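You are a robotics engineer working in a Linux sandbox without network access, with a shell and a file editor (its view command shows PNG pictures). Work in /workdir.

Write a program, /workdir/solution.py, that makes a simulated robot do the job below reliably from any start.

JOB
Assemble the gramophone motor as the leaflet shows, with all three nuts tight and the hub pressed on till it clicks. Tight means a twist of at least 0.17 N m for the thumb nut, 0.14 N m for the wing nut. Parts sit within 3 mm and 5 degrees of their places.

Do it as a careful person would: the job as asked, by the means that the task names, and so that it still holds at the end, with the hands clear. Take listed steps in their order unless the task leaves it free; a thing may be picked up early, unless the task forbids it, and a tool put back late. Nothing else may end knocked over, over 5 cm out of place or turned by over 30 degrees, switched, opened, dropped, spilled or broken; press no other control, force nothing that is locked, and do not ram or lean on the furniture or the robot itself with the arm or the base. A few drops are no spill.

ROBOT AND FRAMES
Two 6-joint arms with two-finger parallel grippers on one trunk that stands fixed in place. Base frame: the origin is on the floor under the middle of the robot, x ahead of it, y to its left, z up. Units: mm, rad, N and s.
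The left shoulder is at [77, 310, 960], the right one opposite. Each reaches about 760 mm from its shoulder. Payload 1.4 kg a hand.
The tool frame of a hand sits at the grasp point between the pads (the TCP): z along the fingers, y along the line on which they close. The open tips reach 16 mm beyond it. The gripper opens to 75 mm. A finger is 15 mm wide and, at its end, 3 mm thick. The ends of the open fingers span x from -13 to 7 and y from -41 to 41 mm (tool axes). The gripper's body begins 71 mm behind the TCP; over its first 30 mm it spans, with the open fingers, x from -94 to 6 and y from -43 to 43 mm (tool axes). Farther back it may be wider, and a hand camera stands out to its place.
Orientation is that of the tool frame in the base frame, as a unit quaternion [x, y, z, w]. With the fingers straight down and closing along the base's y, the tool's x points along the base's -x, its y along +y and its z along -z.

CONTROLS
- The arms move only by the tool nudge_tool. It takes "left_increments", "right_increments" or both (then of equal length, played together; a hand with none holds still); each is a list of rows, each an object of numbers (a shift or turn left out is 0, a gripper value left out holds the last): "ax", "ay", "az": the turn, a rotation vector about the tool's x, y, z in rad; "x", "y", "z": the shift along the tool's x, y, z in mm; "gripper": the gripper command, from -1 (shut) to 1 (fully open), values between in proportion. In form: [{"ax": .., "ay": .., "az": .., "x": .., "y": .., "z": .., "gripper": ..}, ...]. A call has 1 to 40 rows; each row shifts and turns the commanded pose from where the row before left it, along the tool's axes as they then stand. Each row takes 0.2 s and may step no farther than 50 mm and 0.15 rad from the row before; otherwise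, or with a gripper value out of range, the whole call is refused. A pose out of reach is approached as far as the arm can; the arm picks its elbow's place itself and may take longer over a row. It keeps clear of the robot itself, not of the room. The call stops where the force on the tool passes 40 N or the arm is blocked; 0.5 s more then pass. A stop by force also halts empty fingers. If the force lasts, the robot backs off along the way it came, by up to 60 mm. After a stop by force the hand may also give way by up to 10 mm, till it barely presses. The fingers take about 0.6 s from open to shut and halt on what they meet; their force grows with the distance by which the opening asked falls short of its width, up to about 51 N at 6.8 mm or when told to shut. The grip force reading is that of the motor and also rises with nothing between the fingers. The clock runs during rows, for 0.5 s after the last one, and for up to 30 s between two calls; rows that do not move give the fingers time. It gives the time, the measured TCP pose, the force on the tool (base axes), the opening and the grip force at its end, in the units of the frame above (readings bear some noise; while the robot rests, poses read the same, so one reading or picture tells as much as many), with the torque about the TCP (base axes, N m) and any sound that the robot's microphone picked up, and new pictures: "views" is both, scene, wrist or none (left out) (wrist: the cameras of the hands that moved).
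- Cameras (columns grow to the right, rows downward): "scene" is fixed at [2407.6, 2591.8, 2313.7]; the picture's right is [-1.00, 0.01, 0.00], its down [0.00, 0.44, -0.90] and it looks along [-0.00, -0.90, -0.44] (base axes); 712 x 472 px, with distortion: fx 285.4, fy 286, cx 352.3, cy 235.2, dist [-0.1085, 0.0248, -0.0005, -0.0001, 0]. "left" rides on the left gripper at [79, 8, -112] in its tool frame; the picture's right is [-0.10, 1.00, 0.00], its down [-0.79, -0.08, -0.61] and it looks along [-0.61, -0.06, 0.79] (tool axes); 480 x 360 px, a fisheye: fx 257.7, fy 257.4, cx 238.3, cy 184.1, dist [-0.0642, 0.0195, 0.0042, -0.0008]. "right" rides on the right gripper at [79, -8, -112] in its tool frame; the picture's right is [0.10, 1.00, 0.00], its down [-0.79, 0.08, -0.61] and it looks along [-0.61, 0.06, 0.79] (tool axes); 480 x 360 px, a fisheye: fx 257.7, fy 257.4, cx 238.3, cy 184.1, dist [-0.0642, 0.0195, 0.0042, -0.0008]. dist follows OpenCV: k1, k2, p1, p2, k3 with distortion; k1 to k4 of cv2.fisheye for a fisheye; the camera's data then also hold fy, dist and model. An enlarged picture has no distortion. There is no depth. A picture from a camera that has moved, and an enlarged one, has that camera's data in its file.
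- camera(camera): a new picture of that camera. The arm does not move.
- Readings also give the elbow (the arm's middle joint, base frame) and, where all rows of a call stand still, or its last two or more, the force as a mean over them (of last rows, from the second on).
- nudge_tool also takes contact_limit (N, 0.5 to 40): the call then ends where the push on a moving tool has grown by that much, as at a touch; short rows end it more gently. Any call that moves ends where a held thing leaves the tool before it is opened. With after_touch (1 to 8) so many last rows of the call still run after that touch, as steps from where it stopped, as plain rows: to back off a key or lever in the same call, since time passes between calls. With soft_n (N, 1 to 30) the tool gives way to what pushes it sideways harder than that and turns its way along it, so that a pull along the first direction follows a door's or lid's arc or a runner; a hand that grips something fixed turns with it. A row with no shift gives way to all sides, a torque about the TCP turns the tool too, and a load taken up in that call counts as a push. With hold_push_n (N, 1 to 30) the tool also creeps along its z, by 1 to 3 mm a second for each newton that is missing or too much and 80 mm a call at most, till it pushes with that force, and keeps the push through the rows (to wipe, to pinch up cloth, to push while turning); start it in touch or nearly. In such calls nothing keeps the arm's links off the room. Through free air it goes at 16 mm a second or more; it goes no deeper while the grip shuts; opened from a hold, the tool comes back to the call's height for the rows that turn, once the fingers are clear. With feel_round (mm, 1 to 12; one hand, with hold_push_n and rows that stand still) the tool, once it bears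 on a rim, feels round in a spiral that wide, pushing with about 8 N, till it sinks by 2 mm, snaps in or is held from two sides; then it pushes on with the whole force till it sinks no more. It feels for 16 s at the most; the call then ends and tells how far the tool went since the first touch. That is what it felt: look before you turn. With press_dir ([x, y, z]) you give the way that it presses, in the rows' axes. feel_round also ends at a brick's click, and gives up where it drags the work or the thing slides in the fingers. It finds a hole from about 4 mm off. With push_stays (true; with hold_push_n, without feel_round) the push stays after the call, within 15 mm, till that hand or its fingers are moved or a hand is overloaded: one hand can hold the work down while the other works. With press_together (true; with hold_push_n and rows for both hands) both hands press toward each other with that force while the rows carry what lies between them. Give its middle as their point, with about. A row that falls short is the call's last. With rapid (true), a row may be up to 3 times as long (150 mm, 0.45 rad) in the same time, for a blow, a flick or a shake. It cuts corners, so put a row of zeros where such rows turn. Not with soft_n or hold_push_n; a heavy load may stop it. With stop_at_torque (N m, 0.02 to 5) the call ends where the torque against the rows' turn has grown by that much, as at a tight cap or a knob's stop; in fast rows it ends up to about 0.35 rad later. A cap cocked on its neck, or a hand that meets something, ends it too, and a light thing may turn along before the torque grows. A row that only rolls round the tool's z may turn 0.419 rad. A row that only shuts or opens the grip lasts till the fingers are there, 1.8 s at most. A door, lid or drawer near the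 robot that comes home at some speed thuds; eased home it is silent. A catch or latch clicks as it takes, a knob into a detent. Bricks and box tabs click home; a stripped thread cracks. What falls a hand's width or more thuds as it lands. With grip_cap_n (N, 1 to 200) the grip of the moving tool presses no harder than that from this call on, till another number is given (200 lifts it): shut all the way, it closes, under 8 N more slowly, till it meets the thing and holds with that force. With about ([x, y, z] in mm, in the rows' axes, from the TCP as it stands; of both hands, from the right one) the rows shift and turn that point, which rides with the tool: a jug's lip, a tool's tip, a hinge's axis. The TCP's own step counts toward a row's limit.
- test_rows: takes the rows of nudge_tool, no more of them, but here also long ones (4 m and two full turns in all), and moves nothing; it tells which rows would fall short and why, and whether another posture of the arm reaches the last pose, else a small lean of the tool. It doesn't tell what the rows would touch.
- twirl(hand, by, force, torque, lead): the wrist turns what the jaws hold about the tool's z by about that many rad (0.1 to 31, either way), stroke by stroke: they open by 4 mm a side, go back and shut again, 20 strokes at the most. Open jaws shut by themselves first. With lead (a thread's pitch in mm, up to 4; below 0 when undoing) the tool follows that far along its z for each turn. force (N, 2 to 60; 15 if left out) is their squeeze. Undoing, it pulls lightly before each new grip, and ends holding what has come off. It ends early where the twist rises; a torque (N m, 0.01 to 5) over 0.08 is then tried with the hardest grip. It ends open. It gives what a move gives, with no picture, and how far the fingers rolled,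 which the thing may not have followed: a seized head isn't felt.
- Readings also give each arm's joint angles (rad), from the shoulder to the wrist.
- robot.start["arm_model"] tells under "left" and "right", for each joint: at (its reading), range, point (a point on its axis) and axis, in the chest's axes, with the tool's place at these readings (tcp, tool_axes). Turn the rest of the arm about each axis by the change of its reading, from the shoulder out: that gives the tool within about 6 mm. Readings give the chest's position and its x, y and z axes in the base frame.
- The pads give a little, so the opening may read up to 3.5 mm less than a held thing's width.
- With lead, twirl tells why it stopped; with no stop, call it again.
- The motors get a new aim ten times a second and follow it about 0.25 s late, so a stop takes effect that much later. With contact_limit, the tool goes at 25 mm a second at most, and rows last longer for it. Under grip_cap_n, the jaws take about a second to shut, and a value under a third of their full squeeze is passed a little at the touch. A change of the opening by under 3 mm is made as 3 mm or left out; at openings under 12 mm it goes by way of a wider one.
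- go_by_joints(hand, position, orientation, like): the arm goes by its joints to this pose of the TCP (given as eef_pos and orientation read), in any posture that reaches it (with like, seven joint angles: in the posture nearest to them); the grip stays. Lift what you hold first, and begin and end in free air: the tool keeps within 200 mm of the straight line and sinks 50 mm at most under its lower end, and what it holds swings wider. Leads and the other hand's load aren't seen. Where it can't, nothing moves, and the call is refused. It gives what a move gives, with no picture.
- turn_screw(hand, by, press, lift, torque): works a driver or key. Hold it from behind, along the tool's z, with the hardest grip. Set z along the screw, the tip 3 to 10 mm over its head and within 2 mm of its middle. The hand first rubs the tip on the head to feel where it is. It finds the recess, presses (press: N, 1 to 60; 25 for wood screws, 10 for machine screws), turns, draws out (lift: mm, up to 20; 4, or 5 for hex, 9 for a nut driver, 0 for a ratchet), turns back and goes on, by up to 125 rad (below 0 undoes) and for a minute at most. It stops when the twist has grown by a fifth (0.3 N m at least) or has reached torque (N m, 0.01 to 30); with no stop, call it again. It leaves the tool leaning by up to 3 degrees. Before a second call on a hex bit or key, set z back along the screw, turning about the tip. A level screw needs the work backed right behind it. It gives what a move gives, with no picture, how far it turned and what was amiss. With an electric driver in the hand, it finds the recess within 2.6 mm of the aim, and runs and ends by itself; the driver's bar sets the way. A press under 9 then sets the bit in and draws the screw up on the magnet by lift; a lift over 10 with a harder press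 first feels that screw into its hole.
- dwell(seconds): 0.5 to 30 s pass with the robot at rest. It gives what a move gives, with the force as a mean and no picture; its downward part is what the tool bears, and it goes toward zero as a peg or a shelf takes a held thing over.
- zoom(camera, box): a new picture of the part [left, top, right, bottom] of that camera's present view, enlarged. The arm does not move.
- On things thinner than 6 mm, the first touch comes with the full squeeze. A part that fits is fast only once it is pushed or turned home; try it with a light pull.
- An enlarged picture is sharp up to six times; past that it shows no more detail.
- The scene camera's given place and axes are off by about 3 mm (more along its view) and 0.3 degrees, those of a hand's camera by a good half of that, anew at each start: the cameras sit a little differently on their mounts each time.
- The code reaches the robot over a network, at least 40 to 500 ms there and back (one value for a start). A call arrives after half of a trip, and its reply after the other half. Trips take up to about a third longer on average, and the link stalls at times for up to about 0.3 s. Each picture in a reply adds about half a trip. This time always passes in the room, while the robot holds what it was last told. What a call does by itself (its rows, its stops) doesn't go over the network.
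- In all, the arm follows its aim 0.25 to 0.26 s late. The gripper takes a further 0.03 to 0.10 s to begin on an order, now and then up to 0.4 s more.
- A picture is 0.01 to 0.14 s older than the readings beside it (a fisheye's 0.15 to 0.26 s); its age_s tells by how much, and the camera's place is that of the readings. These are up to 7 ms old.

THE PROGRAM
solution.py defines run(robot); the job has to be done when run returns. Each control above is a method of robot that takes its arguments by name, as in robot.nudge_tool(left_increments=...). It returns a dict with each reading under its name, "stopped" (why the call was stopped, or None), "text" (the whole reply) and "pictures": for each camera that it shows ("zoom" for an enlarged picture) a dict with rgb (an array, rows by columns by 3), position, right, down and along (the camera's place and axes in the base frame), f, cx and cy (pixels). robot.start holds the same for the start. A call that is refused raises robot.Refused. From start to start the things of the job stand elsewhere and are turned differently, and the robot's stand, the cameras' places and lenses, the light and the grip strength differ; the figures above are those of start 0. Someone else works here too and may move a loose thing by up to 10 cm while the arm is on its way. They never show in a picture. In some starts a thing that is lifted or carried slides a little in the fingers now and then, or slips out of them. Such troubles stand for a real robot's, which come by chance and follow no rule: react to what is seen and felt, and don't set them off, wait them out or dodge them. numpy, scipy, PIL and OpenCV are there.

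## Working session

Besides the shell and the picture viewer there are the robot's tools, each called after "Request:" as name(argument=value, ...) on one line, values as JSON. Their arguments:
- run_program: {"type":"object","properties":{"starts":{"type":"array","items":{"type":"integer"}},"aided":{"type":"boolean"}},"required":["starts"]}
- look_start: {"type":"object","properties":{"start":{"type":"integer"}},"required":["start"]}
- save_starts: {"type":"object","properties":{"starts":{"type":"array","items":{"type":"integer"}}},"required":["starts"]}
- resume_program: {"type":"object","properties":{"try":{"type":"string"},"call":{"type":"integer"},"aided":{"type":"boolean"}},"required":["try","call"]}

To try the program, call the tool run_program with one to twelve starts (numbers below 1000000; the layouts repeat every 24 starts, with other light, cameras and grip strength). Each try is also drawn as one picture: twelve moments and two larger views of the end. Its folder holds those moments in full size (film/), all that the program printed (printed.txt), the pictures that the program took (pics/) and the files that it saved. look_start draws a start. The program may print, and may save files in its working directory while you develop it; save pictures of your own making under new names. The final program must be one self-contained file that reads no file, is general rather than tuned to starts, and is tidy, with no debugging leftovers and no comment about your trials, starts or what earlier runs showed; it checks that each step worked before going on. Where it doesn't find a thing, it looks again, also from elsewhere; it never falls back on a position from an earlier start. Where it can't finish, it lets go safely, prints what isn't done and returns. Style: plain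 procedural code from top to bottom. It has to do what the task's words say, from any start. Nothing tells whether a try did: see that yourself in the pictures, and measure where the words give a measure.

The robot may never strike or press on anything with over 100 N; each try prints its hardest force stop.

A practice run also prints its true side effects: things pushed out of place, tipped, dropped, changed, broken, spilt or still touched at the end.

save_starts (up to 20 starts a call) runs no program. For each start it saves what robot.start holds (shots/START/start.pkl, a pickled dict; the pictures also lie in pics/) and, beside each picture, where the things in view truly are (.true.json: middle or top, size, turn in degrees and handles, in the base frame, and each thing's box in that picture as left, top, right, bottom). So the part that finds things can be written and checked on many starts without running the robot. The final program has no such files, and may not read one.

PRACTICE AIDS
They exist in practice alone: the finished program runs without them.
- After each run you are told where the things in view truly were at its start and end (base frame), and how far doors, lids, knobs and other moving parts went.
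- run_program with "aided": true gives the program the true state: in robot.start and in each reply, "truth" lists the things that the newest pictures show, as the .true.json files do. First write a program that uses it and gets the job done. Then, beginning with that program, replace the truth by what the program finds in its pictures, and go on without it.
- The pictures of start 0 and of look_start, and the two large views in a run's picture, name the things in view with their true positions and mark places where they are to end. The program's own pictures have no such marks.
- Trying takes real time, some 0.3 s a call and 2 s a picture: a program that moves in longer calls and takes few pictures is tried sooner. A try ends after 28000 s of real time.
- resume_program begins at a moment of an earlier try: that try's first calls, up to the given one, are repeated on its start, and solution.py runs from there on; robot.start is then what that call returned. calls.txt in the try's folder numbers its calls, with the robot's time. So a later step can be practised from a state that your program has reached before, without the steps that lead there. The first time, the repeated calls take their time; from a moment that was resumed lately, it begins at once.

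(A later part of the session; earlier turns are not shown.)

```bash
cd /workdir && cat src/30_vision.py src/40_arm.py
```

```text
# ---------------------------------------------------------------- fitting solids to pictures

def make_view(rgb, f, centre, camera):
    """A pinhole picture with its colour gradients; camera is the camera's pose."""
    smooth = cv2.GaussianBlur(rgb.astype(np.float32), (0, 0), 1.0)
    gradient = np.dstack([cv2.Sobel(smooth, -1, dx, 1 - dx, scale=0.125) for dx in (1, 0)])
    faint = 1.5 + 2.5 * np.median(np.linalg.norm(gradient, axis=2))
    return SimpleNamespace(rgb=rgb, smooth=smooth, gx=gradient[..., :3].copy(), gy=gradient[..., 3:].copy(),
                           faint=faint, f=f, centre=np.array(centre, float), camera=camera, blockers=[])


def project(view, points):
    q = apply(inv(view.camera), points)
    return view.f * q[..., :2] / np.maximum(q[..., 2:], 1.0) + view.centre


def ray_through(view, pixel):
    return unit(view.camera[:3, :3] @ np.r_[(np.asarray(pixel) - view.centre) / view.f, 1])


def pixel_size(view, point):
    return np.linalg.norm(point - view.camera[:3, 3]) / view.f


def in_sight(view, points, blockers=()):
    pixels = project(view, points)
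    seen = ((pixels > 3) & (pixels < np.array(view.rgb.shape[1::-1]) - 4)).all(1)
    seen &= apply(inv(view.camera), points)[:, 2] > 20
    for m, T in list(view.blockers) + list(blockers):
        back, i = inv(T), np.flatnonzero(seen)
        seen[i] = ~hidden(m, apply(back, view.camera[:3, 3]), apply(back, points[i]))
    return seen


def own_outline(m, eye, spacing):
    """The edge samples of a solid that show from the eye, with round flanks moved to their limbs."""
    edges = m.edges[::max(1, int(spacing / SAMPLE))].copy()
    rays = eye - edges[:, POINT]
    faces = ((rays * edges[:, FACE_A]).sum(1) > 0).astype(int) + ((rays * edges[:, FACE_B]).sum(1) > 0)
    edges[:, CREASE] = np.where(edges[:, LIMB] != 0, 1, np.choose(faces, [0, 1, edges[:, CREASE]]))
    edges, rays = edges[edges[:, CREASE] > 0], rays[edges[:, CREASE] > 0] * [1, 1, 0]
    radius, far = edges[:, LIMB:LIMB + 1], np.linalg.norm(rays, axis=1)[:, None] + 1e-9
    sine = np.minimum(abs(radius) / far, 1)
    edges[:, POINT] += (np.cross(UP, rays) * radius * np.sqrt(1 - sine ** 2) + rays * abs(radius) * sine) / far
    edges = edges[sine[:, 0] < 1]
    return edges[~hidden(m, eye, edges[:, POINT])]


def outline(view, m, T, blockers=(), spacing=3.0):
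    """The visible edge samples of a solid at pose T, about spacing pixels apart."""
    size = pixel_size(view, apply(T, m.edges[::20, POINT].mean(0)))
    edges = own_outline(m, apply(inv(T), view.camera[:3, 3]), spacing * size)
    return edges[in_sight(view, apply(T, edges[:, POINT]), blockers)]


def in_picture(view, edges, T):
    """Pixels and normals of edge samples, and how a shift in space moves each along its normal."""
    M = inv(view.camera) @ T
    q, along = apply(M, edges[:, POINT]), edges[:, ALONG] @ M[:3, :3].T
    tangent = along[:, :2] * q[:, 2:] - q[:, :2] * along[:, 2:]
    normals = unit(tangent[:, ::-1] * [-1, 1])
    slope = np.c_[normals, -(normals * q[:, :2]).sum(1) / q[:, 2]] * view.f / q[:, 2:]
    return view.f * q[:, :2] / q[:, 2:] + view.centre, normals, slope @ view.camera[:3, :3].T


def nearest_edges(view, pixels, normals, brighter, width):
    """For each sample the offset along its normal to the best edge within about width pixels, and
    how clear that edge is, from 0 to 1."""
    reach = int(np.ceil(2.5 * width)) + 1
    steps = np.arange(-reach, reach + 1)
    line = pixels[:, None] + steps[:, None] * normals[:, None]
    grids = [(line + k * normals[:, None, ::-1] * [-1, 1]).astype(np.float32) for k in (-1.0, 1.0)]
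    gx, gy = (sum(cv2.remap(g, grid, None, cv2.INTER_LINEAR) for grid in grids) / 2 for g in (view.gx, view.gy))
    across = gx * normals[:, None, :1] + gy * normals[:, None, 1:]
    power = (across ** 2).sum(2)
    clear = power / (power + view.faint ** 2) * (power / ((gx ** 2 + gy ** 2).sum(2) + 1e-6)) ** 4
    clear *= np.where(across.sum(2) * brighter[:, None] < 0, 0.1, 1)
    size = np.sqrt(power)
    a, b, c = size[:, :-2], size[:, 1:-1], size[:, 2:]
    peak = (b > a) & (b >= c)
    offsets = steps[1:-1] + peak * 0.5 * (a - c) / np.minimum(a - 2 * b + c, -1e-6)
    clear = peak * clear[:, 1:-1] * np.exp(-0.5 * (offsets / width) ** 2)
    best = np.arange(len(clear)), clear.argmax(1)
    return offsets[best], clear[best]


def matches(view, edges, T, width):
    pixels, normals, slope = in_picture(view, edges, T)
    brighter = (slope * (edges[:, BRIGHT] @ T[:3, :3].T)).sum(1)
    return (slope, *nearest_edges(view, pixels, normals, brighter, width))


def fit(views, m, T, spread, pivot=None, blockers=(), search=2.0, prior=None):
    """Moves a solid from pose T onto the edges in the pictures, looking about search mm far. spread
    tells how far its shift and its turn about the pivot may be expected to lie from the prior."""
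    prior = T if prior is None else prior
    middle = apply(prior, corners_of(m).mean(0))
    pivot = middle if pivot is None else np.asarray(pivot, float)
    belief = np.diag(1 / np.square(spread, dtype=float))
    reaches = search * np.array([1, 1, 0.7, 0.5, 0.35, 0.2, 0.1, 0.1])
    for i, reach in enumerate(reaches):
        if i in (0, 2, 5):
            shown = [outline(view, m, T, blockers) for view in views]
        info, pull, found, total = np.zeros((6, 6)), np.zeros(6), 0.0, 0.0
        for view, edges in zip(views, shown):
            if len(edges) == 0:
                continue
            width = np.clip(reach / pixel_size(view, middle), 1.2, 14) if i < 7 else 1.3
            slope, offsets, clear = matches(view, edges, T, width)
            J = np.c_[slope, np.cross(apply(T, edges[:, POINT]) - pivot, slope)]
            weights = clear * edges[:, CREASE] / (width + 0.5) ** 2
            info += J.T @ (J * weights[:, None])
            pull += J.T @ (weights * offsets)
            found, total = found + clear @ edges[:, CREASE], total + edges[:, CREASE].sum()
        step = np.linalg.solve(info + belief, pull - belief @ untwist(T @ inv(prior), pivot))
        T = twist(step, pivot) @ T
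    return SimpleNamespace(pose=T, score=found / (total + 10), found=found, total=total, info=info, pivot=pivot)


def thorough_fit(views, m, T, spread, steps, **options):
    """A fit that is begun again from each of the steps away, as like edges side by side can mislead it."""
    options = {'prior': T, **options}
    best = fit(views, m, T, spread, **options)
    for step in steps:
        for way in (1, -1):
            other = fit(views, m, pose(p=way * np.asarray(step)) @ best.pose, spread, **options)
            if other.score > best.score + 0.005:
                best = other
                break
    return best


def edge_maps(view, shrink):
    """How well an edge of each of twelve directions fits near each pixel of the shrunk picture."""
    small = cv2.resize(view.smooth, None, fx=1 / shrink, fy=1 / shrink, interpolation=cv2.INTER_AREA)
    gx, gy = (cv2.Sobel(small, -1, dx, 1 - dx, scale=0.125) for dx in (1, 0))
    whole = (gx ** 2 + gy ** 2).sum(2) + 1e-6
    faint = 5 + 3 * np.sqrt(np.median(whole))
    maps = []
    for angle in np.arange(12) * np.pi / 12:
        power = ((gx * float(np.cos(angle)) + gy * float(np.sin(angle))) ** 2).sum(2)
        clear = power / (power + faint ** 2) * (power / whole) ** 4
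        maps.append(cv2.GaussianBlur(cv2.dilate(clear, np.ones((3, 3))), (0, 0), 0.8))
    return np.array(maps, np.float32)


def sweep(view, m, poses, reach, grain, blockers=()):
    """Slides the solid over the picture, up to reach mm from each of the poses, in steps of about
    grain mm. Gives the best place for each pose, the best of them first."""
    middle = apply(poses[0], corners_of(m).mean(0))
    size = pixel_size(view, middle)
    shrink = max(1, int(round(grain / size)))
    span = int(reach / size / shrink) + 1
    maps = np.pad(edge_maps(view, shrink), ((0, 0), (span, span + 1), (span, span + 1)))
    windows = np.lib.stride_tricks.sliding_window_view(maps, (2 * span + 1,) * 2, axis=(1, 2))
    results = []
    for T in poses:
        edges = outline(view, m, T, blockers, spacing=2.5 * shrink)
        pixels, normals, _ = in_picture(view, edges, T)
        u, v = np.round((pixels.T + 0.5) / shrink - 0.5).astype(int)
        direction = np.round(np.arctan2(normals[:, 1], normals[:, 0]) * 12 / np.pi).astype(int) % 12
        scores = windows[direction, v, u].sum(0) / (len(edges) + 10)
        best = np.unravel_index(scores.argmax(), scores.shape)
        here = project(view, middle)
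        there = here + (np.array(best[::-1]) - span) * shrink
        turn = rotvec(turn_onto(ray_through(view, here), ray_through(view, there)))
        results.append((scores.max(), twist(np.r_[0, 0, 0, turn], view.camera[:3, 3]) @ T))
    return [T for _, T in sorted(results, key=lambda result: -result[0])]


# ---------------------------------------------------------------- the hands

FULL_GAP = 75.0
FINGER = [(16, -6.5, 3), (-12, -32, 8), (-40, -67, 20), (-48, -88, 24), (-57, -88, 26)]   # z, back x, thickness
FINGER_FRONT, TIP = 6.0, 16.0
STIFFNESS = np.array([80e3, 80e3, 80e3, 10e3, 10e3, 10e3])     # of the joints, N mm per rad


class Stuck(Exception):
    """The job cannot be carried on."""


def finger_slice(z, back, thickness, gap, side):
    return oblong(back, FINGER_FRONT, side * gap / 2, side * (gap / 2 + thickness), z)


def make_hand(gap):
    """The hand as its own camera sees it, in the tool's frame; its edges are the fingers' outlines."""
    m = solid()
    for side in (1, -1):
        slices = [finger_slice(z, back - 1, thickness + 1.5, gap - 0.6, side) for z, back, thickness in FINGER]
        add_hull(m, 'dark', np.vstack(slices[:2]))
        add_hull(m, 'dark', np.vstack(slices[1:]))
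    add_hull(m, 'dark', np.vstack([oblong(-94, 8, -70, 70, z) for z in (-56, -200)]))
    return m


def make_finger_outlines(gap):
    m = solid()
    inner = [(6, 0.3, 16), (-6.5, 0.3, 16), (-32, 1.5, -12), (-50, 3.4, -28.6)]
    outer = [(6, 3.0, 15), (6, 8.0, -12), (6, 13.6, -25), (6, 19.75, -40)]
    for side in (1, -1):
        for line, way in ((inner, -side), (outer, side)):
            points = (np.array(line) + [0, gap / 2, 0]) * [1, side, 1]
            m.lumps.append((points, 'dark'))
                add_line(m, a, b, (1, 0, 0), (1, 0, 0), bright=(0, way, 0))
    return m


def box_skin(low, high, spacing):
    axes = [np.linspace(a, b, int(np.ceil((b - a) / spacing)) + 1) for a, b in zip(low, high)]
    points = np.stack(np.meshgrid(*axes), -1).reshape(-1, 3)
    return points[((points == low) | (points == high)).any(1)]


@lru_cache(maxsize=200)
def hand_points(gap):
    """Points all over the hand, in the tool's frame."""
    z, back, thickness = np.array(FINGER)[::-1].T
    points = []
    for level in np.r_[16:-12:-2.0, -12:-58:-4.0]:
        corners = finger_slice(level, np.interp(level, z, back), np.interp(level, z, thickness), gap, 1)
        for a, b in zip(corners, np.roll(corners, -1, 0)):
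            points.append(np.linspace(a, b, int(np.linalg.norm(b - a) / 3.5) + 1, endpoint=False))
    half_width = max(48, gap / 2 + 26)
    body = box_skin((-94, -half_width, -102), (8, half_width, -60), 6.5)
    camera = apply(pose(rot([0, -0.66, 0]), (87, 0, -122)), box_skin((-14, -22, -14), (14, 22, 14), 6.5))
    strut = box_skin((8, -12, -138), (75, 12, -120), 8)
    wrist = box_skin((-80, -36, -230), (-8, 36, -110), 18)
    fingers = np.vstack(points)
    return np.vstack([fingers, fingers * [1, -1, 1], body[body[:, 2] > -102], camera, strut, wrist])


def note_reading(reply):
    job.reading = reply
    job.read_poses = {hand: pose(forward(hand, np.delete(reply[hand + '_joint angles'], 2))[:3, :3],
                                 reply[hand + '_eef_pos']) for hand in HANDS}


def reading_joints(hand):
    return backward(hand, job.read_poses[hand])


def gap_of(hand):
    return job.reading[hand + '_finger_gap']


def camera_pose(picture):
    u, _, vt = np.linalg.svd(np.array([picture['right'], picture['down'], picture['along']], float).T)
    return pose(u @ vt, picture['position'])


# ---------------------------------------------------------------- where the hands truly are
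# The motors' readings are off by degrees. Every sight of the bed goes into one estimate of the
# robot's place and, for each arm, of its joints' offsets and sag, its shoulder and its camera.

OFFSET, SAG, SHOULDER, MOUNT = slice(0, 6), slice(6, 12), slice(12, 18), slice(18, 24)
BASE_SPREAD = np.r_[200, 200, 50, 0.04, 0.04, 0.3]
ARM_SPREAD = np.r_[0.015, 0.02, 0.02, 0.04, 0.04, 0.05, 1e-4, 0.01, 0.01, 0.01, 0.01, 1e-4,
                   1.5, 1.5, 1.5, 0.003, 0.003, 0.003, 0.4, 0.4, 0.4, 0.004, 0.004, 0.004]
ARM_SHARE = {'left': np.r_[0:6, 6:30], 'right': np.r_[0:6, 30:54]}
SIGHT_NOISE = np.diag(np.square([0.6, 0.6, 0.6, 0.002, 0.002, 0.004]))


def joint_errors(q, errors):
    a, b, c = q[1], q[1] + q[2] - ELBOW_BEND, q[1] + q[2] + q[3]
    levers = np.array([0, np.sin(a) + np.sin(b) - 1, np.sin(b) - 1, np.sin(c), np.cos(c) * np.cos(q[4]), 0])
    return errors[OFFSET] + errors[SAG] * levers


def arm_base(hand, x):
    """The frame of an arm's readings in the bed's frame."""
    return twist(x[:6]) @ job.first_guess @ twist(x[6:][SHOULDER], shoulder(hand))


def true_pose(hand, q, x):
    return arm_base(hand, x) @ forward(hand, q + joint_errors(q, x[6:]))


def true_camera(hand, q, x):
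    return true_pose(hand, q, x) @ twist(x[6:][MOUNT]) @ job.mounts[hand]


def estimate(hand):
    return job.errors[ARM_SHARE[hand]]


def tool_pose(hand):
    return true_pose(hand, reading_joints(hand), estimate(hand))


def mount_of(hand):
    return twist(estimate(hand)[6:][MOUNT]) @ job.mounts[hand]


def joints_for(hand, T):
    """The joint readings at which the tool is truly at T."""
    q, errors = backward(hand, inv(job.bases[hand]) @ T), estimate(hand)[6:]
    return q - joint_errors(q - errors[OFFSET], errors)


def room_in_joints(q):
    """How far the joints are from their limits; a nearly straight elbow counts as a limit."""
    return min((q - JOINT_LOW).min(), (JOINT_HIGH - q).min(), (q[2] - ELBOW_BEND - 0.2) / 3)


def update_estimate(rounds):
    belief = 1 / np.r_[BASE_SPREAD, ARM_SPREAD, ARM_SPREAD] ** 2
    for _ in range(rounds):
        info, pull = np.diag(belief), -belief * job.errors
        for hand, q, camera, pivot, weight in job.sights:
            x = estimate(hand)
            miss = untwist(true_camera(hand, q, x) @ inv(camera), pivot)
            J = np.array([untwist(true_camera(hand, q, x + dx) @ inv(camera), pivot) - miss
                          for dx in 1e-5 * np.eye(len(x))]).T / 1e-5
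            weight = weight / max(1.0, np.sqrt(miss @ weight @ miss) / 4)
            info[np.ix_(ARM_SHARE[hand], ARM_SHARE[hand])] += J.T @ weight @ J
            pull[ARM_SHARE[hand]] -= J.T @ weight @ miss
        job.errors = job.errors + np.linalg.solve(info, pull)
    job.bases = {hand: arm_base(hand, estimate(hand)) for hand in HANDS}


def note_sight(view, bed_fit, rounds=1):
    """Takes in where a picture showed the bed."""
    weight = np.linalg.inv(np.linalg.inv(bed_fit.info / 10 + 1e-6 * np.eye(6)) + SIGHT_NOISE)
    back = inv(bed_fit.pose)
    job.sights.append((view.hand, view.joints, back @ view.camera, apply(back, bed_fit.pivot), weight))
    update_estimate(rounds)


# ---------------------------------------------------------------- pictures

def hand_view(hand, picture, rgb, f, centre):
    job.read_poses[hand] = camera_pose(picture) @ inv(job.lenses[hand]['mount'])
    view = make_view(rgb, f, centre, tool_pose(hand) @ mount_of(hand))
    view.hand, view.joints, view.tool = hand, reading_joints(hand), tool_pose(hand)
    view.blockers = [(make_hand(gap_of(hand)), view.tool)]
    return view


def in_tool_frame(view):
    back = inv(view.tool)
    return SimpleNamespace(**{**vars(view), 'camera': back @ view.camera,
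                              'blockers': [(m, back @ T) for m, T in view.blockers]})


def fisheye_pixels(hand, directions):
    lens = job.lenses[hand]
    off_axis = np.hypot(directions[..., 0], directions[..., 1]) + 1e-9
    angle = np.arctan2(off_axis, directions[..., 2])
    bent = angle * np.polyval([*lens['dist'][3::-1], 1], angle ** 2)
    return (bent / off_axis)[..., None] * directions[..., :2] * lens['f'] + [lens['cx'], lens['cy']]


def wide_look(hand):
    """The whole picture of a hand's camera, straightened."""
    picture = job.robot.camera(camera=hand)['pictures'][hand]
    f, centre = 330.0, (560.0, 300.0)
    u, v = np.meshgrid(np.arange(1120.0), np.arange(520.0))
    source = fisheye_pixels(hand, np.dstack([u - centre[0], v - centre[1], np.full(u.shape, f)]))
    rgb = cv2.remap(picture['rgb'], source.astype(np.float32), None, cv2.INTER_CUBIC, borderMode=cv2.BORDER_REPLICATE)
    return hand_view(hand, picture, rgb, f, centre)


def look(hand, point, width):
    """An enlarged picture, about width mm across, around a point."""
    target = apply(inv(tool_pose(hand) @ mount_of(hand)), point)
    half = np.clip(130 * width / np.linalg.norm(target), 35, 150)
    u, v = np.clip(fisheye_pixels(hand, target), half, np.array([480, 360]) - half)
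    box = [int(round(edge)) for edge in (u - half, v - half, u + half, v + half)]
    picture = job.robot.zoom(camera=hand, box=box)['pictures']['zoom']
    return hand_view(hand, picture, picture['rgb'], picture['f'], (picture['cx'], picture['cy']))


# ---------------------------------------------------------------- keeping clear of things

CELL, CORNER, CELLS = 1.5, np.array([-330.0, -750.0]), (570, 1000)


def cells_of(points):
    return np.clip(np.round((points[..., :2] - CORNER) / CELL).astype(int), 0, np.array(CELLS) - 1)


def standing_things(without=()):
    """All things whose place is known, as (solid, pose)."""
    return [(thing.solid, thing.pose) for name, thing in job.things.items()
            if thing.pose is not None and name not in without]


def relief(things, margin):
    """A map of how high the things rise, widened by the margin."""
    heights = np.full(CELLS, TABLE_TOP, np.float32)
    lumps = [apply(T, corners) for m, T in things for corners, _ in m.lumps]
    for corners in sorted(lumps, key=lambda corners: corners[:, 2].max()):
        rim = cv2.convexHull(np.round((corners[:, 1::-1] - CORNER[::-1]) / CELL * 8).astype(np.int32))
        cv2.fillConvexPoly(heights, rim, float(corners[:, 2].max()), cv2.LINE_8, 3)
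    size = 2 * int(round(margin / CELL)) + 1
    return cv2.dilate(heights, cv2.getStructuringElement(cv2.MORPH_ELLIPSE, (size, size)))


def clearance(heights, points):
    i, j = cells_of(points).T
    return (points[:, 2] - heights[i, j]).min()


def near_trunk(hand, points):
    x, y, _ = apply(inv(job.bases[hand]), points).T
    return ((x < 170) & (abs(y) < 240)).any()


# ---------------------------------------------------------------- moving

def row_between(A, B):
    step = untwist(inv(A) @ B)
    return dict(zip(('x', 'y', 'z', 'ax', 'ay', 'az'), map(float, step)))


def blend(A, B, share):
    turn = rotvec(A[:3, :3].T @ B[:3, :3])
    return pose(A[:3, :3] @ rot(share * turn), A[:3, 3] + share * (B[:3, 3] - A[:3, 3]))


def paced(poses, stride):
    """Poses along a path, at most stride mm and a row's turn apart, closer at both ends."""
    steps = np.array([untwist(inv(A) @ B) for A, B in zip(poses, poses[1:])])
    lengths = np.maximum(np.linalg.norm(steps[:, :3], axis=1) / stride, np.linalg.norm(steps[:, 3:], axis=1) / 0.145)
    marks = np.r_[0, np.cumsum(lengths + 1e-9)]
    count = int(np.ceil(marks[-1] + 1))
    paces = np.ones(count)
    paces[[0, -1]] = 0.5
    places = np.interp(np.cumsum(paces) / paces.sum() * marks[-1], marks, np.arange(len(marks)))
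    starts = np.minimum(places.astype(int), len(poses) - 2)
    return [blend(poses[i], poses[i + 1], place - i) for i, place in zip(starts, places)]


def send(hand, aims, gap=None, **options):
    """Leads the commanded pose through the aims, in the robot's frame. Gives why it stopped, or None."""
    aims = [within_limits(hand, A) for A in aims]
    for first in range(0, len(aims), 40):
        batch = [job.aims[hand]] + aims[first:first + 40]
        rows = [row_between(A, B) for A, B in zip(batch, batch[1:])]
        if gap is not None:
            rows[0]['gripper'] = float(np.clip(2 * gap / FULL_GAP - 1, -1, 1))
        note_reading(job.robot.nudge_tool(**{hand + '_increments': rows}, **options))
        job.aims[hand] = batch[-1]
        if job.reading['stopped']:
            job.aims[hand] = job.read_poses[hand]
            return job.reading['stopped']
    return None


def aim_for(hand, T, push=0.0):
    """The command under which the soft arm, with what it holds, rests at T and pushes down so hard."""
    q, point = joints_for(hand, T), np.array([0, 0, TIP])
    if job.held is not None and job.held.hand == hand:
        thing = job.things[job.held.name]
        point, push = middle_of(thing.solid, job.held.pose), push - thing.weight
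    heights = np.array([apply(forward(hand, q + dq), point)[2] for dq in np.vstack([np.zeros(6), 1e-5 * np.eye(6)])])
    return forward(hand, q - push * (heights[1:] - heights[0]) / 1e-5 / STIFFNESS)


def glide(hand, poses, stride=45.0, gap=None, push=0.0, **options):
    """Takes the tool along straight lines through poses in the bed's frame; at the last it pushes down."""
    aims = [aim_for(hand, T) for T in poses] + ([aim_for(hand, poses[-1], push)] if push else [])
    return send(hand, paced([job.aims[hand]] + aims, stride), gap, **options)


def miss_of(hand, goal):
    """The shift and the turn that would take the tool to the goal."""
    T = tool_pose(hand)
    return untwist(goal @ inv(T), T[:3, 3])


def steps_between(A, B, stride):
    step = untwist(inv(A) @ B)
    count = int(np.ceil(np.linalg.norm(step[:3]) / stride + np.linalg.norm(step[3:]) / 0.1))
    return [blend(A, B, (i + 1) / count) for i in range(count)]


def steer(hand, goal, drop=0.0, push=0.0, stride=4.0, gain=0.65, **options):
    """Makes up for most of the way that the tool lies off the goal, and lowers it by drop on top.
    Then it pushes down harder than before by push."""
    R, A = job.bases[hand][:3, :3].T, job.aims[hand]
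    step = gain * miss_of(hand, goal) - np.r_[drop * UP, 0, 0, 0]
    B = twist(np.r_[R @ step[:3], R @ step[3:]], A[:3, 3]) @ A
    C = aim_for(hand, goal, push) @ inv(aim_for(hand, goal)) @ B
    return send(hand, steps_between(A, B, stride) + (steps_between(B, C, stride) if push else []), **options)


def level_with(hand, goal):
    """The goal at the tool's present height."""
    return shift(0, 0, -miss_of(hand, goal)[2]) @ goal


def set_gap(hand, gap, **options):
    send(hand, [job.aims[hand]], gap, **options)


def drawn_in(hand, T):
    """The pose, moved toward the shoulder till the arm reaches it, and turned as the wrist allows."""
    inward = unit((apply(job.bases[hand], shoulder(hand)) - T[:3, 3]) * [1, 1, 0])
    for _ in range(50):
        q = joints_for(hand, T)
        if room_in_joints(q) > 0.01:
            break
        if q[2] < ELBOW_BEND + 0.25:
            T = pose(p=5 * inward) @ T
        else:
            T = pose(true_pose(hand, np.clip(q, JOINT_LOW + 0.04, JOINT_HIGH - 0.04), estimate(hand))[:3, :3], T[:3, 3])
    return T


def route(hand, start, goal, points, heights, headroom=18.0):
    """Poses from start to goal: even in the joints, and arched over whatever stands between."""
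    q0, q1 = joints_for(hand, start), joints_for(hand, drawn_in(hand, goal))
    count = int(max(np.linalg.norm(goal[:3, 3] - start[:3, 3]) / 15, abs(q1 - q0).max() / 0.1)) + 2
    poses = [true_pose(hand, q, estimate(hand)) for q in np.linspace(q0, q1, count)]
    for _ in range(3):
        levels = np.array([T[2, 3] + max(0, headroom - clearance(heights, apply(T, points))) for T in poses])
        arch = np.minimum(np.maximum.accumulate(levels), np.maximum.accumulate(levels[::-1])[::-1])
        arch = np.max([level - 12 * abs(np.arange(count) - i) for i, level in enumerate(arch)], axis=0)
        poses = [drawn_in(hand, shift(0, 0, level - T[2, 3]) @ T) for T, level in zip(poses, arch)]
    return poses + [drawn_in(hand, goal)]


def carried_points(hand):
    points = hand_points(gap_of(hand))
    if job.held is not None and job.held.hand == hand:
        skin = job.things[job.held.name].solid.edges[::6, POINT]
        points = np.vstack([points, apply(job.held.pose, skin), apply(job.held.pose, corners_of(job.things[job.held.name].solid))])
    return points


def travel(hand, goal, gap=None):
    """Takes the hand over all things to a pose, after getting the other hand out of the way."""
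    for other in HANDS:
        if other != hand and not job.parked[other]:
            park(other)
    job.parked[hand] = False
    points = np.vstack([carried_points(hand), hand_points(gap_of(hand) if gap is None else gap)])
    poses = route(hand, tool_pose(hand), goal, points, relief(standing_things(), 15))
    glide(hand, poses, 45.0 if job.held is None else 30.0, gap)
    if np.linalg.norm(miss_of(hand, poses[-1])[:3]) > 12:
        job.aims[hand] = aim_for(hand, tool_pose(hand))
        glide(hand, poses[-1:], 20.0, gap)


def park(hand):
    job.parked[hand] = True
    goal = job.bases[hand] @ pose(downward(0, 0), (260, 420 * HANDS[hand], 990))
    glide(hand, route(hand, tool_pose(hand), goal, carried_points(hand), relief(standing_things(), 15)))
```

```bash
cd /workdir && cat src/50_survey.py src/60_grips.py
```

```text
# ---------------------------------------------------------------- getting to know the bench

def assembly():
    """The bed with what has been built on it."""
    return joined([(thing.solid, thing.pose) for thing in job.things.values() if thing.fixed])


def best_fit(views, m, poses, spread, **options):
    return max((fit(views, m, T, spread, **options) for T in poses), key=lambda result: result.score)


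def fit_fingers(hand):
    """Finds how the camera sits on the hand, from where it sees the open fingers."""
    view = in_tool_frame(look(hand, apply(tool_pose(hand), (0, 0, -4)), 135))
    view.blockers = []
    outlines, eye = make_finger_outlines(gap_of(hand)), view.camera[:3, 3]
    result = fit([view], outlines, sweep(view, outlines, [np.eye(4)], 7, 0.5)[0], (2, 2, 2, 0.003, 0.003, 0.003),
                 pivot=eye, search=1.5, prior=np.eye(4))
    if result.score > 0.5:
        job.mounts[hand] = inv(result.pose) @ job.mounts[hand]
    return result.score > 0.5


def sight_bed(hand, doubt):
    """Looks at the bed from where the hand is; doubt is how many mm it may seem to be off."""
    bed, middle = assembly(), np.array([0.0, 0.0, 30.0])
    view = look(hand, middle, 270 + doubt)
    eye, turn = view.camera[:3, 3], doubt / 400
    guesses = [twist(np.r_[unit(middle - eye) * depth, 0, 0, yaw], middle)
               for depth in np.linspace(-1, 1, 3) * doubt / 3 for yaw in np.linspace(-turn, turn, 5)]
    result = best_fit([view], bed, sweep(view, bed, guesses, doubt + 3, 1.2)[:3], (20, 20, 20, 0.1, 0.1, 0.1),
                      pivot=middle, search=2.5)
    result = fit([view], bed, result.pose, (20, 20, 20, 0.1, 0.1, 0.1), pivot=middle, search=1.5)
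    if result.score > 0.45:
        note_sight(view, result, rounds=3)
    return result.score > 0.45


def find_bed(hand):
    """Looks over the bench from one place after another till the bed is seen."""
    bed, side = assembly(), HANDS[hand]
    for x, y, yaw in ((380, 90, -0.3), (360, -10, -0.5), (380, 220, 0), (300, 90, 0), (420, 130, -1.2)):
        glide(hand, [job.bases[hand] @ pose(downward(yaw * side, 0.15), (x, y * side, 990))], gap=FULL_GAP)
        view = wide_look(hand)
        ahead = view.tool[:3, 3] * [1, 1, 0] + [60, 0, 0]
        guesses = [pose(p=ahead + [0, across, height]) @ spin(yaw)
                   for across in (-130, 0, 130) for height in (-20, 0, 20) for yaw in np.arange(-16, 17, 4) * DEG]
        found = [sweep(view, bed, guesses[i:i + 27], 130, 2.0)[:3] for i in (0, 27, 54)]
        result = best_fit([view], bed, sum(found, []), (20, 20, 20, 0.08, 0.08, 0.08), search=5)
        if result.score > 0.35:
            before = list(job.sights), job.errors
            note_sight(view, result, rounds=4)
            if sight_bed(hand, 12) and fit_fingers(hand):
                return
            job.sights, job.errors = before
            update_estimate(0)
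    raise Stuck('the motor bed was not found')


def viewpoint(hand, target, yaw, lean, distance):
    """The pose from which the camera sees the target, distance mm away and just short of the fingertips."""
    R = downward(yaw, lean)
    mount = mount_of(hand)
    return pose(R, target - R @ (mount[:3, 3] + distance * unit([0, 0, 45] - mount[:3, 3])))


def look_from(hand, goal):
    """Takes the empty hand to a pose, or to one as near as it reaches that is well over all things."""
    room = clearance(relief(standing_things(), 15), apply(drawn_in(hand, goal), hand_points(FULL_GAP)))
    travel(hand, shift(0, 0, max(0, 20 - room)) @ goal, gap=FULL_GAP)


def look_over(hand, x, y, turn=0.0, distance=290):
    """Takes the camera to where it sees the bench around a point, as steeply as the arm reaches."""
    point = np.array([x, y, BOARD_TOP])
    goals = [viewpoint(hand, point, bearing(hand, point) + turn, lean, distance) for lean in np.arange(-15, 31, 5) * DEG]
    look_from(hand, next((goal for goal in goals if room_in_joints(joints_for(hand, goal)) > 0.03), goals[-1]))


def bearing(hand, point):
    x, y, _ = point - apply(job.bases[hand], shoulder(hand))
    return np.arctan2(y, x)


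def calibrate(hand):
    """Looks at the bed with the wrist turned many ways, to learn the arm's errors."""
    for other in HANDS:
        if other != hand:
            park(other)
    find_bed(hand)
    middle, side, seen = np.array([0.0, 0.0, 30.0]), HANDS[hand], 0
    for turn, lean, distance, doubt in ((50, 20, 330, 40), (90, 10, 320, 30), (45, 45, 300, 20), (0, 0, 310, 15),
                                        (-10, 40, 280, 12), (-55, 25, 290, 12), (-90, 15, 300, 12)):
        look_from(hand, viewpoint(hand, middle, bearing(hand, middle) + turn * side * DEG, lean * DEG, distance))
        seen += sight_bed(hand, doubt)
    if seen < 4:
        raise Stuck(f'the {hand} camera does not show the bed well enough')


def begin(robot):
    job.robot, job.held = robot, None
    note_reading(robot.start)
    job.aims = dict(job.read_poses)
    job.mounts = {hand: inv(job.aims[hand]) @ camera_pose(robot.start['pictures'][hand]) for hand in HANDS}
    job.lenses = {hand: dict(robot.start['pictures'][hand], rgb=None, mount=job.mounts[hand]) for hand in HANDS}
    job.parked = {hand: False for hand in HANDS}
    job.first_guess, job.errors, job.sights = shift(-450, 0, -750), np.zeros(54), []
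    update_estimate(0)
    job.things = {'bed': SimpleNamespace(solid=make_bed(), pose=np.eye(4), fixed=True),
                  'surroundings': SimpleNamespace(solid=make_surroundings(), pose=np.eye(4), fixed=False)}
    unknown = solid()
    add_box(unknown, 'steel', *BOARD, 0, 100)
    unknown.hulls = []
    job.things['unexplored'] = SimpleNamespace(solid=unknown, pose=np.eye(4), fixed=False)

# ---------------------------------------------------------------- the parts, and how they can be held

ANY_TURN = np.arange(24) * np.pi / 12
LEAN_STEP, LEAN_STEPS = 5 * DEG, 72
ON_FOOT, ON_TOP, ON_FLANK = (0, 0, -1), (0, 0, 1), (1, 0, 0)


def part(m, weight, seat, rise, grips, rests=(ON_FOOT,), turns=ANY_TURN):
    """seat is where it belongs and rise how far above that it meets its post. A grip is (centre,
    facing, width, how far the tips reach past the centre). rests are the sides that it may be set
    down on, and turns are those that leave it the same."""
    return SimpleNamespace(solid=m, pose=None, fixed=False, weight=weight, seat=seat, rise=rise,
                           grips=grips, rests=rests, turns=turns)


def round_grip(level, width, bite):
    return [((0, 0, level), 0, width, bite)]


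def flat_grip(centre, facing, width, bite):
    return [(centre, facing, width, bite), (centre, facing + np.pi, width, bite)]


def make_parts():
    """The parts in the leaflet's order."""
    pillar, nut, rolling = round_grip(46, 16, 14), round_grip(9, 23.4, 6), (ON_FOOT, ON_FLANK)
    return {
        'barrel': part(make_barrel(), 3.6, shift(0, ARBOR, WASHER_TOP), 87, round_grip(24, 58, 8)),
        'spindle': part(make_spindle(), 0.5, shift(0, BUSH, PLATE_TOP), 20, round_grip(74, 6.9, 14), rests=()),
        'second wheel': part(make_second_wheel(), 1.4, shift(0, WHEEL_POST, WASHER_TOP), 67, round_grip(50, 17.7, 6)),
        'governor': part(make_governor(), 0.6, shift(0, GOVERNOR_POST, WASHER_TOP), 67, round_grip(54, 32, 9), rests=()),
        'brake': part(make_brake(), 0.4, shift(BRAKE_X, np.mean(BRAKE_PINS), PLATE_TOP), 9,
                      flat_grip((0.5, 0, 46), 0, 13.6, 12), turns=[0]),
        'left pillar': part(make_pillar(), 0.6, shift(0, STUD, PLATE_TOP), 87, pillar),
        'right pillar': part(make_pillar(), 0.6, shift(0, -STUD, PLATE_TOP), 87, pillar),
        'bridge': part(make_bridge(), 2.0, shift(0, 0, BRIDGE_LEVEL), 28,
                       flat_grip((0, 0, 4), np.pi / 2, 40, 7), turns=[0]),
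        'left thumb nut': part(make_thumb_nut(), 0.3, shift(0, STUD, BRIDGE_TOP), 17, nut, rolling),
        'right thumb nut': part(make_thumb_nut(), 0.3, shift(0, -STUD, BRIDGE_TOP), 17, nut, rolling),
        'pawl': part(make_pawl(), 0.1, shift(*PAWL_PIN, BRIDGE_TOP) @ spin(167 * DEG), 11,
                     flat_grip((1, 0, 6), 0, 10.9, 4) + flat_grip((7.5, 0, 5), np.pi / 2, 26, 4),
                     (ON_FOOT, (0.15, -1, 0), (0.13, 1, 0)), turns=[0]),
        'ratchet': part(make_ratchet(), 0.4, shift(0, ARBOR, BRIDGE_TOP), 19, round_grip(5, 37.5, 4), rolling),
        'wing nut': part(make_wing_nut(), 0.2, shift(0, ARBOR, BRIDGE_TOP + 8), 11,
                         flat_grip((0, 0, 15), 0, 43, 9), rolling, turns=[0, np.pi]),
        'hub': part(make_hub(), 0.8, shift(0, BUSH, 94), 12, round_grip(17, 48, 7), rolling),
    }


def grip_pose(grip, lean, bite):
    """The tool's pose in the part's frame; lean counts in steps."""
    return pose(downward(grip[1], lean * LEAN_STEP), grip[0]) @ shift(0, 0, bite - TIP)


def touches(m, points, margin):
    x, y, radius, z0, z1 = m.rods.T
    inside = ((np.hypot(points[:, :1] - x, points[:, 1:2] - y) < radius + margin)
              & (points[:, 2:] > z0 - margin) & (points[:, 2:] < z1 + margin)).any()
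    return inside or any(((points @ planes[:, :3].T + planes[:, 3]) < margin).all(1).any() for planes in m.hulls)


@lru_cache(maxsize=None)
def own_grips(name):
    """The (grip, lean) in which the hand keeps clear of the part itself, with the tool's pose."""
    thing = job.things[name]
    every = [(number, lean, grip_pose(grip, lean, grip[3])) for number, grip in enumerate(thing.grips)
             for lean in range(LEAN_STEPS)]
    return [(number, lean, G) for number, lean, G in every
            if not touches(thing.solid, apply(G, hand_points(thing.grips[number][2] + 3)), 0.5)]


def reliefs(name):
    """The relief of all but one part: with a narrow margin, and with a comfortable one."""
    return [relief(standing_things([name]), margin) for margin in (2, 7)]


def headroom(T, points, heights):
    """How high the hand is over the things; only its tips may come close."""
    return clearance(heights, apply(T, points) - np.outer(np.clip((TIP - 4 - points[:, 2]) / 4, 0, 4), UP))


def strain(hand, T, rise, weight):
    """How awkward it is for the arm to carry a weight up and down from a pose; infinite if it cannot."""
    low = joints_for(hand, T)
    if room_in_joints(low) < 0.03:
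        return np.inf
    high = joints_for(hand, shift(0, 0, rise) @ T)
    room = min(room_in_joints(low), room_in_joints(high), JOINT_HIGH[3] - high[3] - 0.02 * weight)
    if room < 0.03:
        return np.inf
    return 0.08 / room + 0.15 * low[5] ** 2 + 0.5 * (low[4] - np.pi / 2) ** 2


def ways_to_hold(name, poses, rise, slack, maps):
    """For each (hand, grip, lean), the easiest way to hold the part at one of the poses, with the
    fingers slack mm wider than it."""
    thing, ways = job.things[name], {}
    for number, lean, G in own_grips(name):
        grip = thing.grips[number]
        points = hand_points(grip[2] + slack)
        for T in poses:
            tip_slope, slant, steepness = -T[2] @ G[:, :3]
            if steepness < np.cos(62 * DEG) or abs(slant) > 0.6:
                continue
            lift = max(0, 0.5 - headroom(T @ G, points, maps[0]))
            if lift > grip[3] * steepness + 6 * abs(tip_slope) - 2.5:
                continue
            tool = shift(0, 0, lift) @ T @ G
            crowded = np.clip(-headroom(tool, points, maps[1]) / 4, 0, 1)
            for hand in HANDS:
                cost = strain(hand, tool, rise, thing.weight) + 4 * (1 - steepness) + 0.15 * lift + crowded + number // 2
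                key = hand, number, lean
                if cost < (ways[key].cost if key in ways else np.inf) and not near_trunk(hand, apply(tool, points)):
                    ways[key] = SimpleNamespace(cost=cost, pose=T, up=tool[2, :3], lift=lift, rest=None)
    return ways


def best_move(name, picks, puts):
    """The cheapest grip that suits both ends, or None."""
    shared = [key for key in picks if key in puts]
    if not shared:
        return None
    hand, number, lean = key = min(shared, key=lambda key: picks[key].cost + puts[key].cost)
    pick, put, grip = picks[key], puts[key], job.things[name].grips[number]
    away = pick.lift * pick.up + max(0, put.lift - pick.lift * pick.up @ put.up) * put.up
    return SimpleNamespace(hand=hand, cost=pick.cost + put.cost, start=pick.pose, goal=put.pose, rest=put.rest,
                           grip=grip_pose(grip, lean, grip[3]) @ pose(p=away), centre=grip[0],
                           width=grip[2], bite=grip[3])


def same_poses(T, turns):
    return [T @ spin(turn) for turn in turns]


def seat_poses(thing):
    return same_poses(thing.seat, ANY_TURN if len(thing.turns) > 1 else [0])


def lowered(m, T, level):
    """The pose, moved up or down till the solid stands on that level."""
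    return shift(0, 0, level - apply(T, corners_of(m))[:, 2].min()) @ T


def free_spots(radius, heights):
    """Roomy places on the board: one before each arm and one between them."""
    room = cv2.distanceTransform((abs(heights - BOARD_TOP) < 1).astype(np.uint8), cv2.DIST_L2, 5) * CELL - radius
    places = np.indices(CELLS).transpose(1, 2, 0) * CELL + CORNER
    spots = []
    for y in (0, 260, -260):
        worth = np.minimum(room, 45) - 0.25 * np.linalg.norm(places - apply(job.bases['left'], (370, y, 750))[:2], axis=2)
        spots.append(places[np.unravel_index(np.where(room > 6, worth, -np.inf).argmax(), CELLS)])
    return spots


def staging_poses(name, heights):
    """Poses in which the part could be set down on the way, to be gripped anew."""
    thing = job.things[name]
    sides = [unit(side) for side in thing.rests]
    present = -thing.pose[2, :3]
    if min([angle_between(side, present) for side in sides] + [np.pi]) > 60 * DEG:
        sides.append(present)
    poses = []
    for x, y in free_spots(size_of(thing.solid) / 3, heights):
        for side in sides:
            T = pose(turn_onto(side, -UP))
            T = lowered(thing.solid, pose(p=-middle_of(thing.solid, T)) @ T, BOARD_TOP)
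            headings = [0] if len(thing.turns) > 2 and abs(side[2]) > 0.99 else ANY_TURN[::2]
            poses += [shift(x, y, 0) @ spin(angle) @ T for angle in headings]
    return poses


def with_set_downs(name, puts, stops):
    """Adds to the ways of putting the part those that set it down at a stop from which it can go on.
    It may be set down a little aslant, as it then tips onto the side that is meant."""
    thing, more = job.things[name], dict(puts)
    for ways in stops:
        onward = best_move(name, ways, puts)
        for (hand, number, lean), way in ways.items() if onward else ():
            grip = thing.grips[number]
            for slant in range(-3, 4):
                key, cost = (hand, number, (lean + slant) % LEAN_STEPS), way.cost + onward.cost + 2 + 0.7 * abs(slant)
                if key not in more or cost < more[key].cost:
                    T = way.pose @ grip_pose(grip, lean, TIP) @ inv(grip_pose(grip, lean + slant, TIP))
                    more[key] = SimpleNamespace(cost=cost, pose=T, up=way.up, lift=way.lift, rest=way.pose)
    return more


def plan_move(name):
    """The next move that brings the part nearer to its seat: straight there, or to a stop on the way."""
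    thing, maps = job.things[name], reliefs(name)
    picks = ways_to_hold(name, same_poses(thing.pose, thing.turns), 45, 12, maps)
    puts = ways_to_hold(name, seat_poses(thing), thing.rise + 14, 8, maps)
    move = best_move(name, picks, puts)
    if move is None or move.cost > 5:
        stops = [ways_to_hold(name, same_poses(T, thing.turns), 45, 12, maps) for T in staging_poses(name, maps[0])]
        for _ in range(4):
            puts = with_set_downs(name, puts, stops)
        move = best_move(name, picks, puts)
    return move
```

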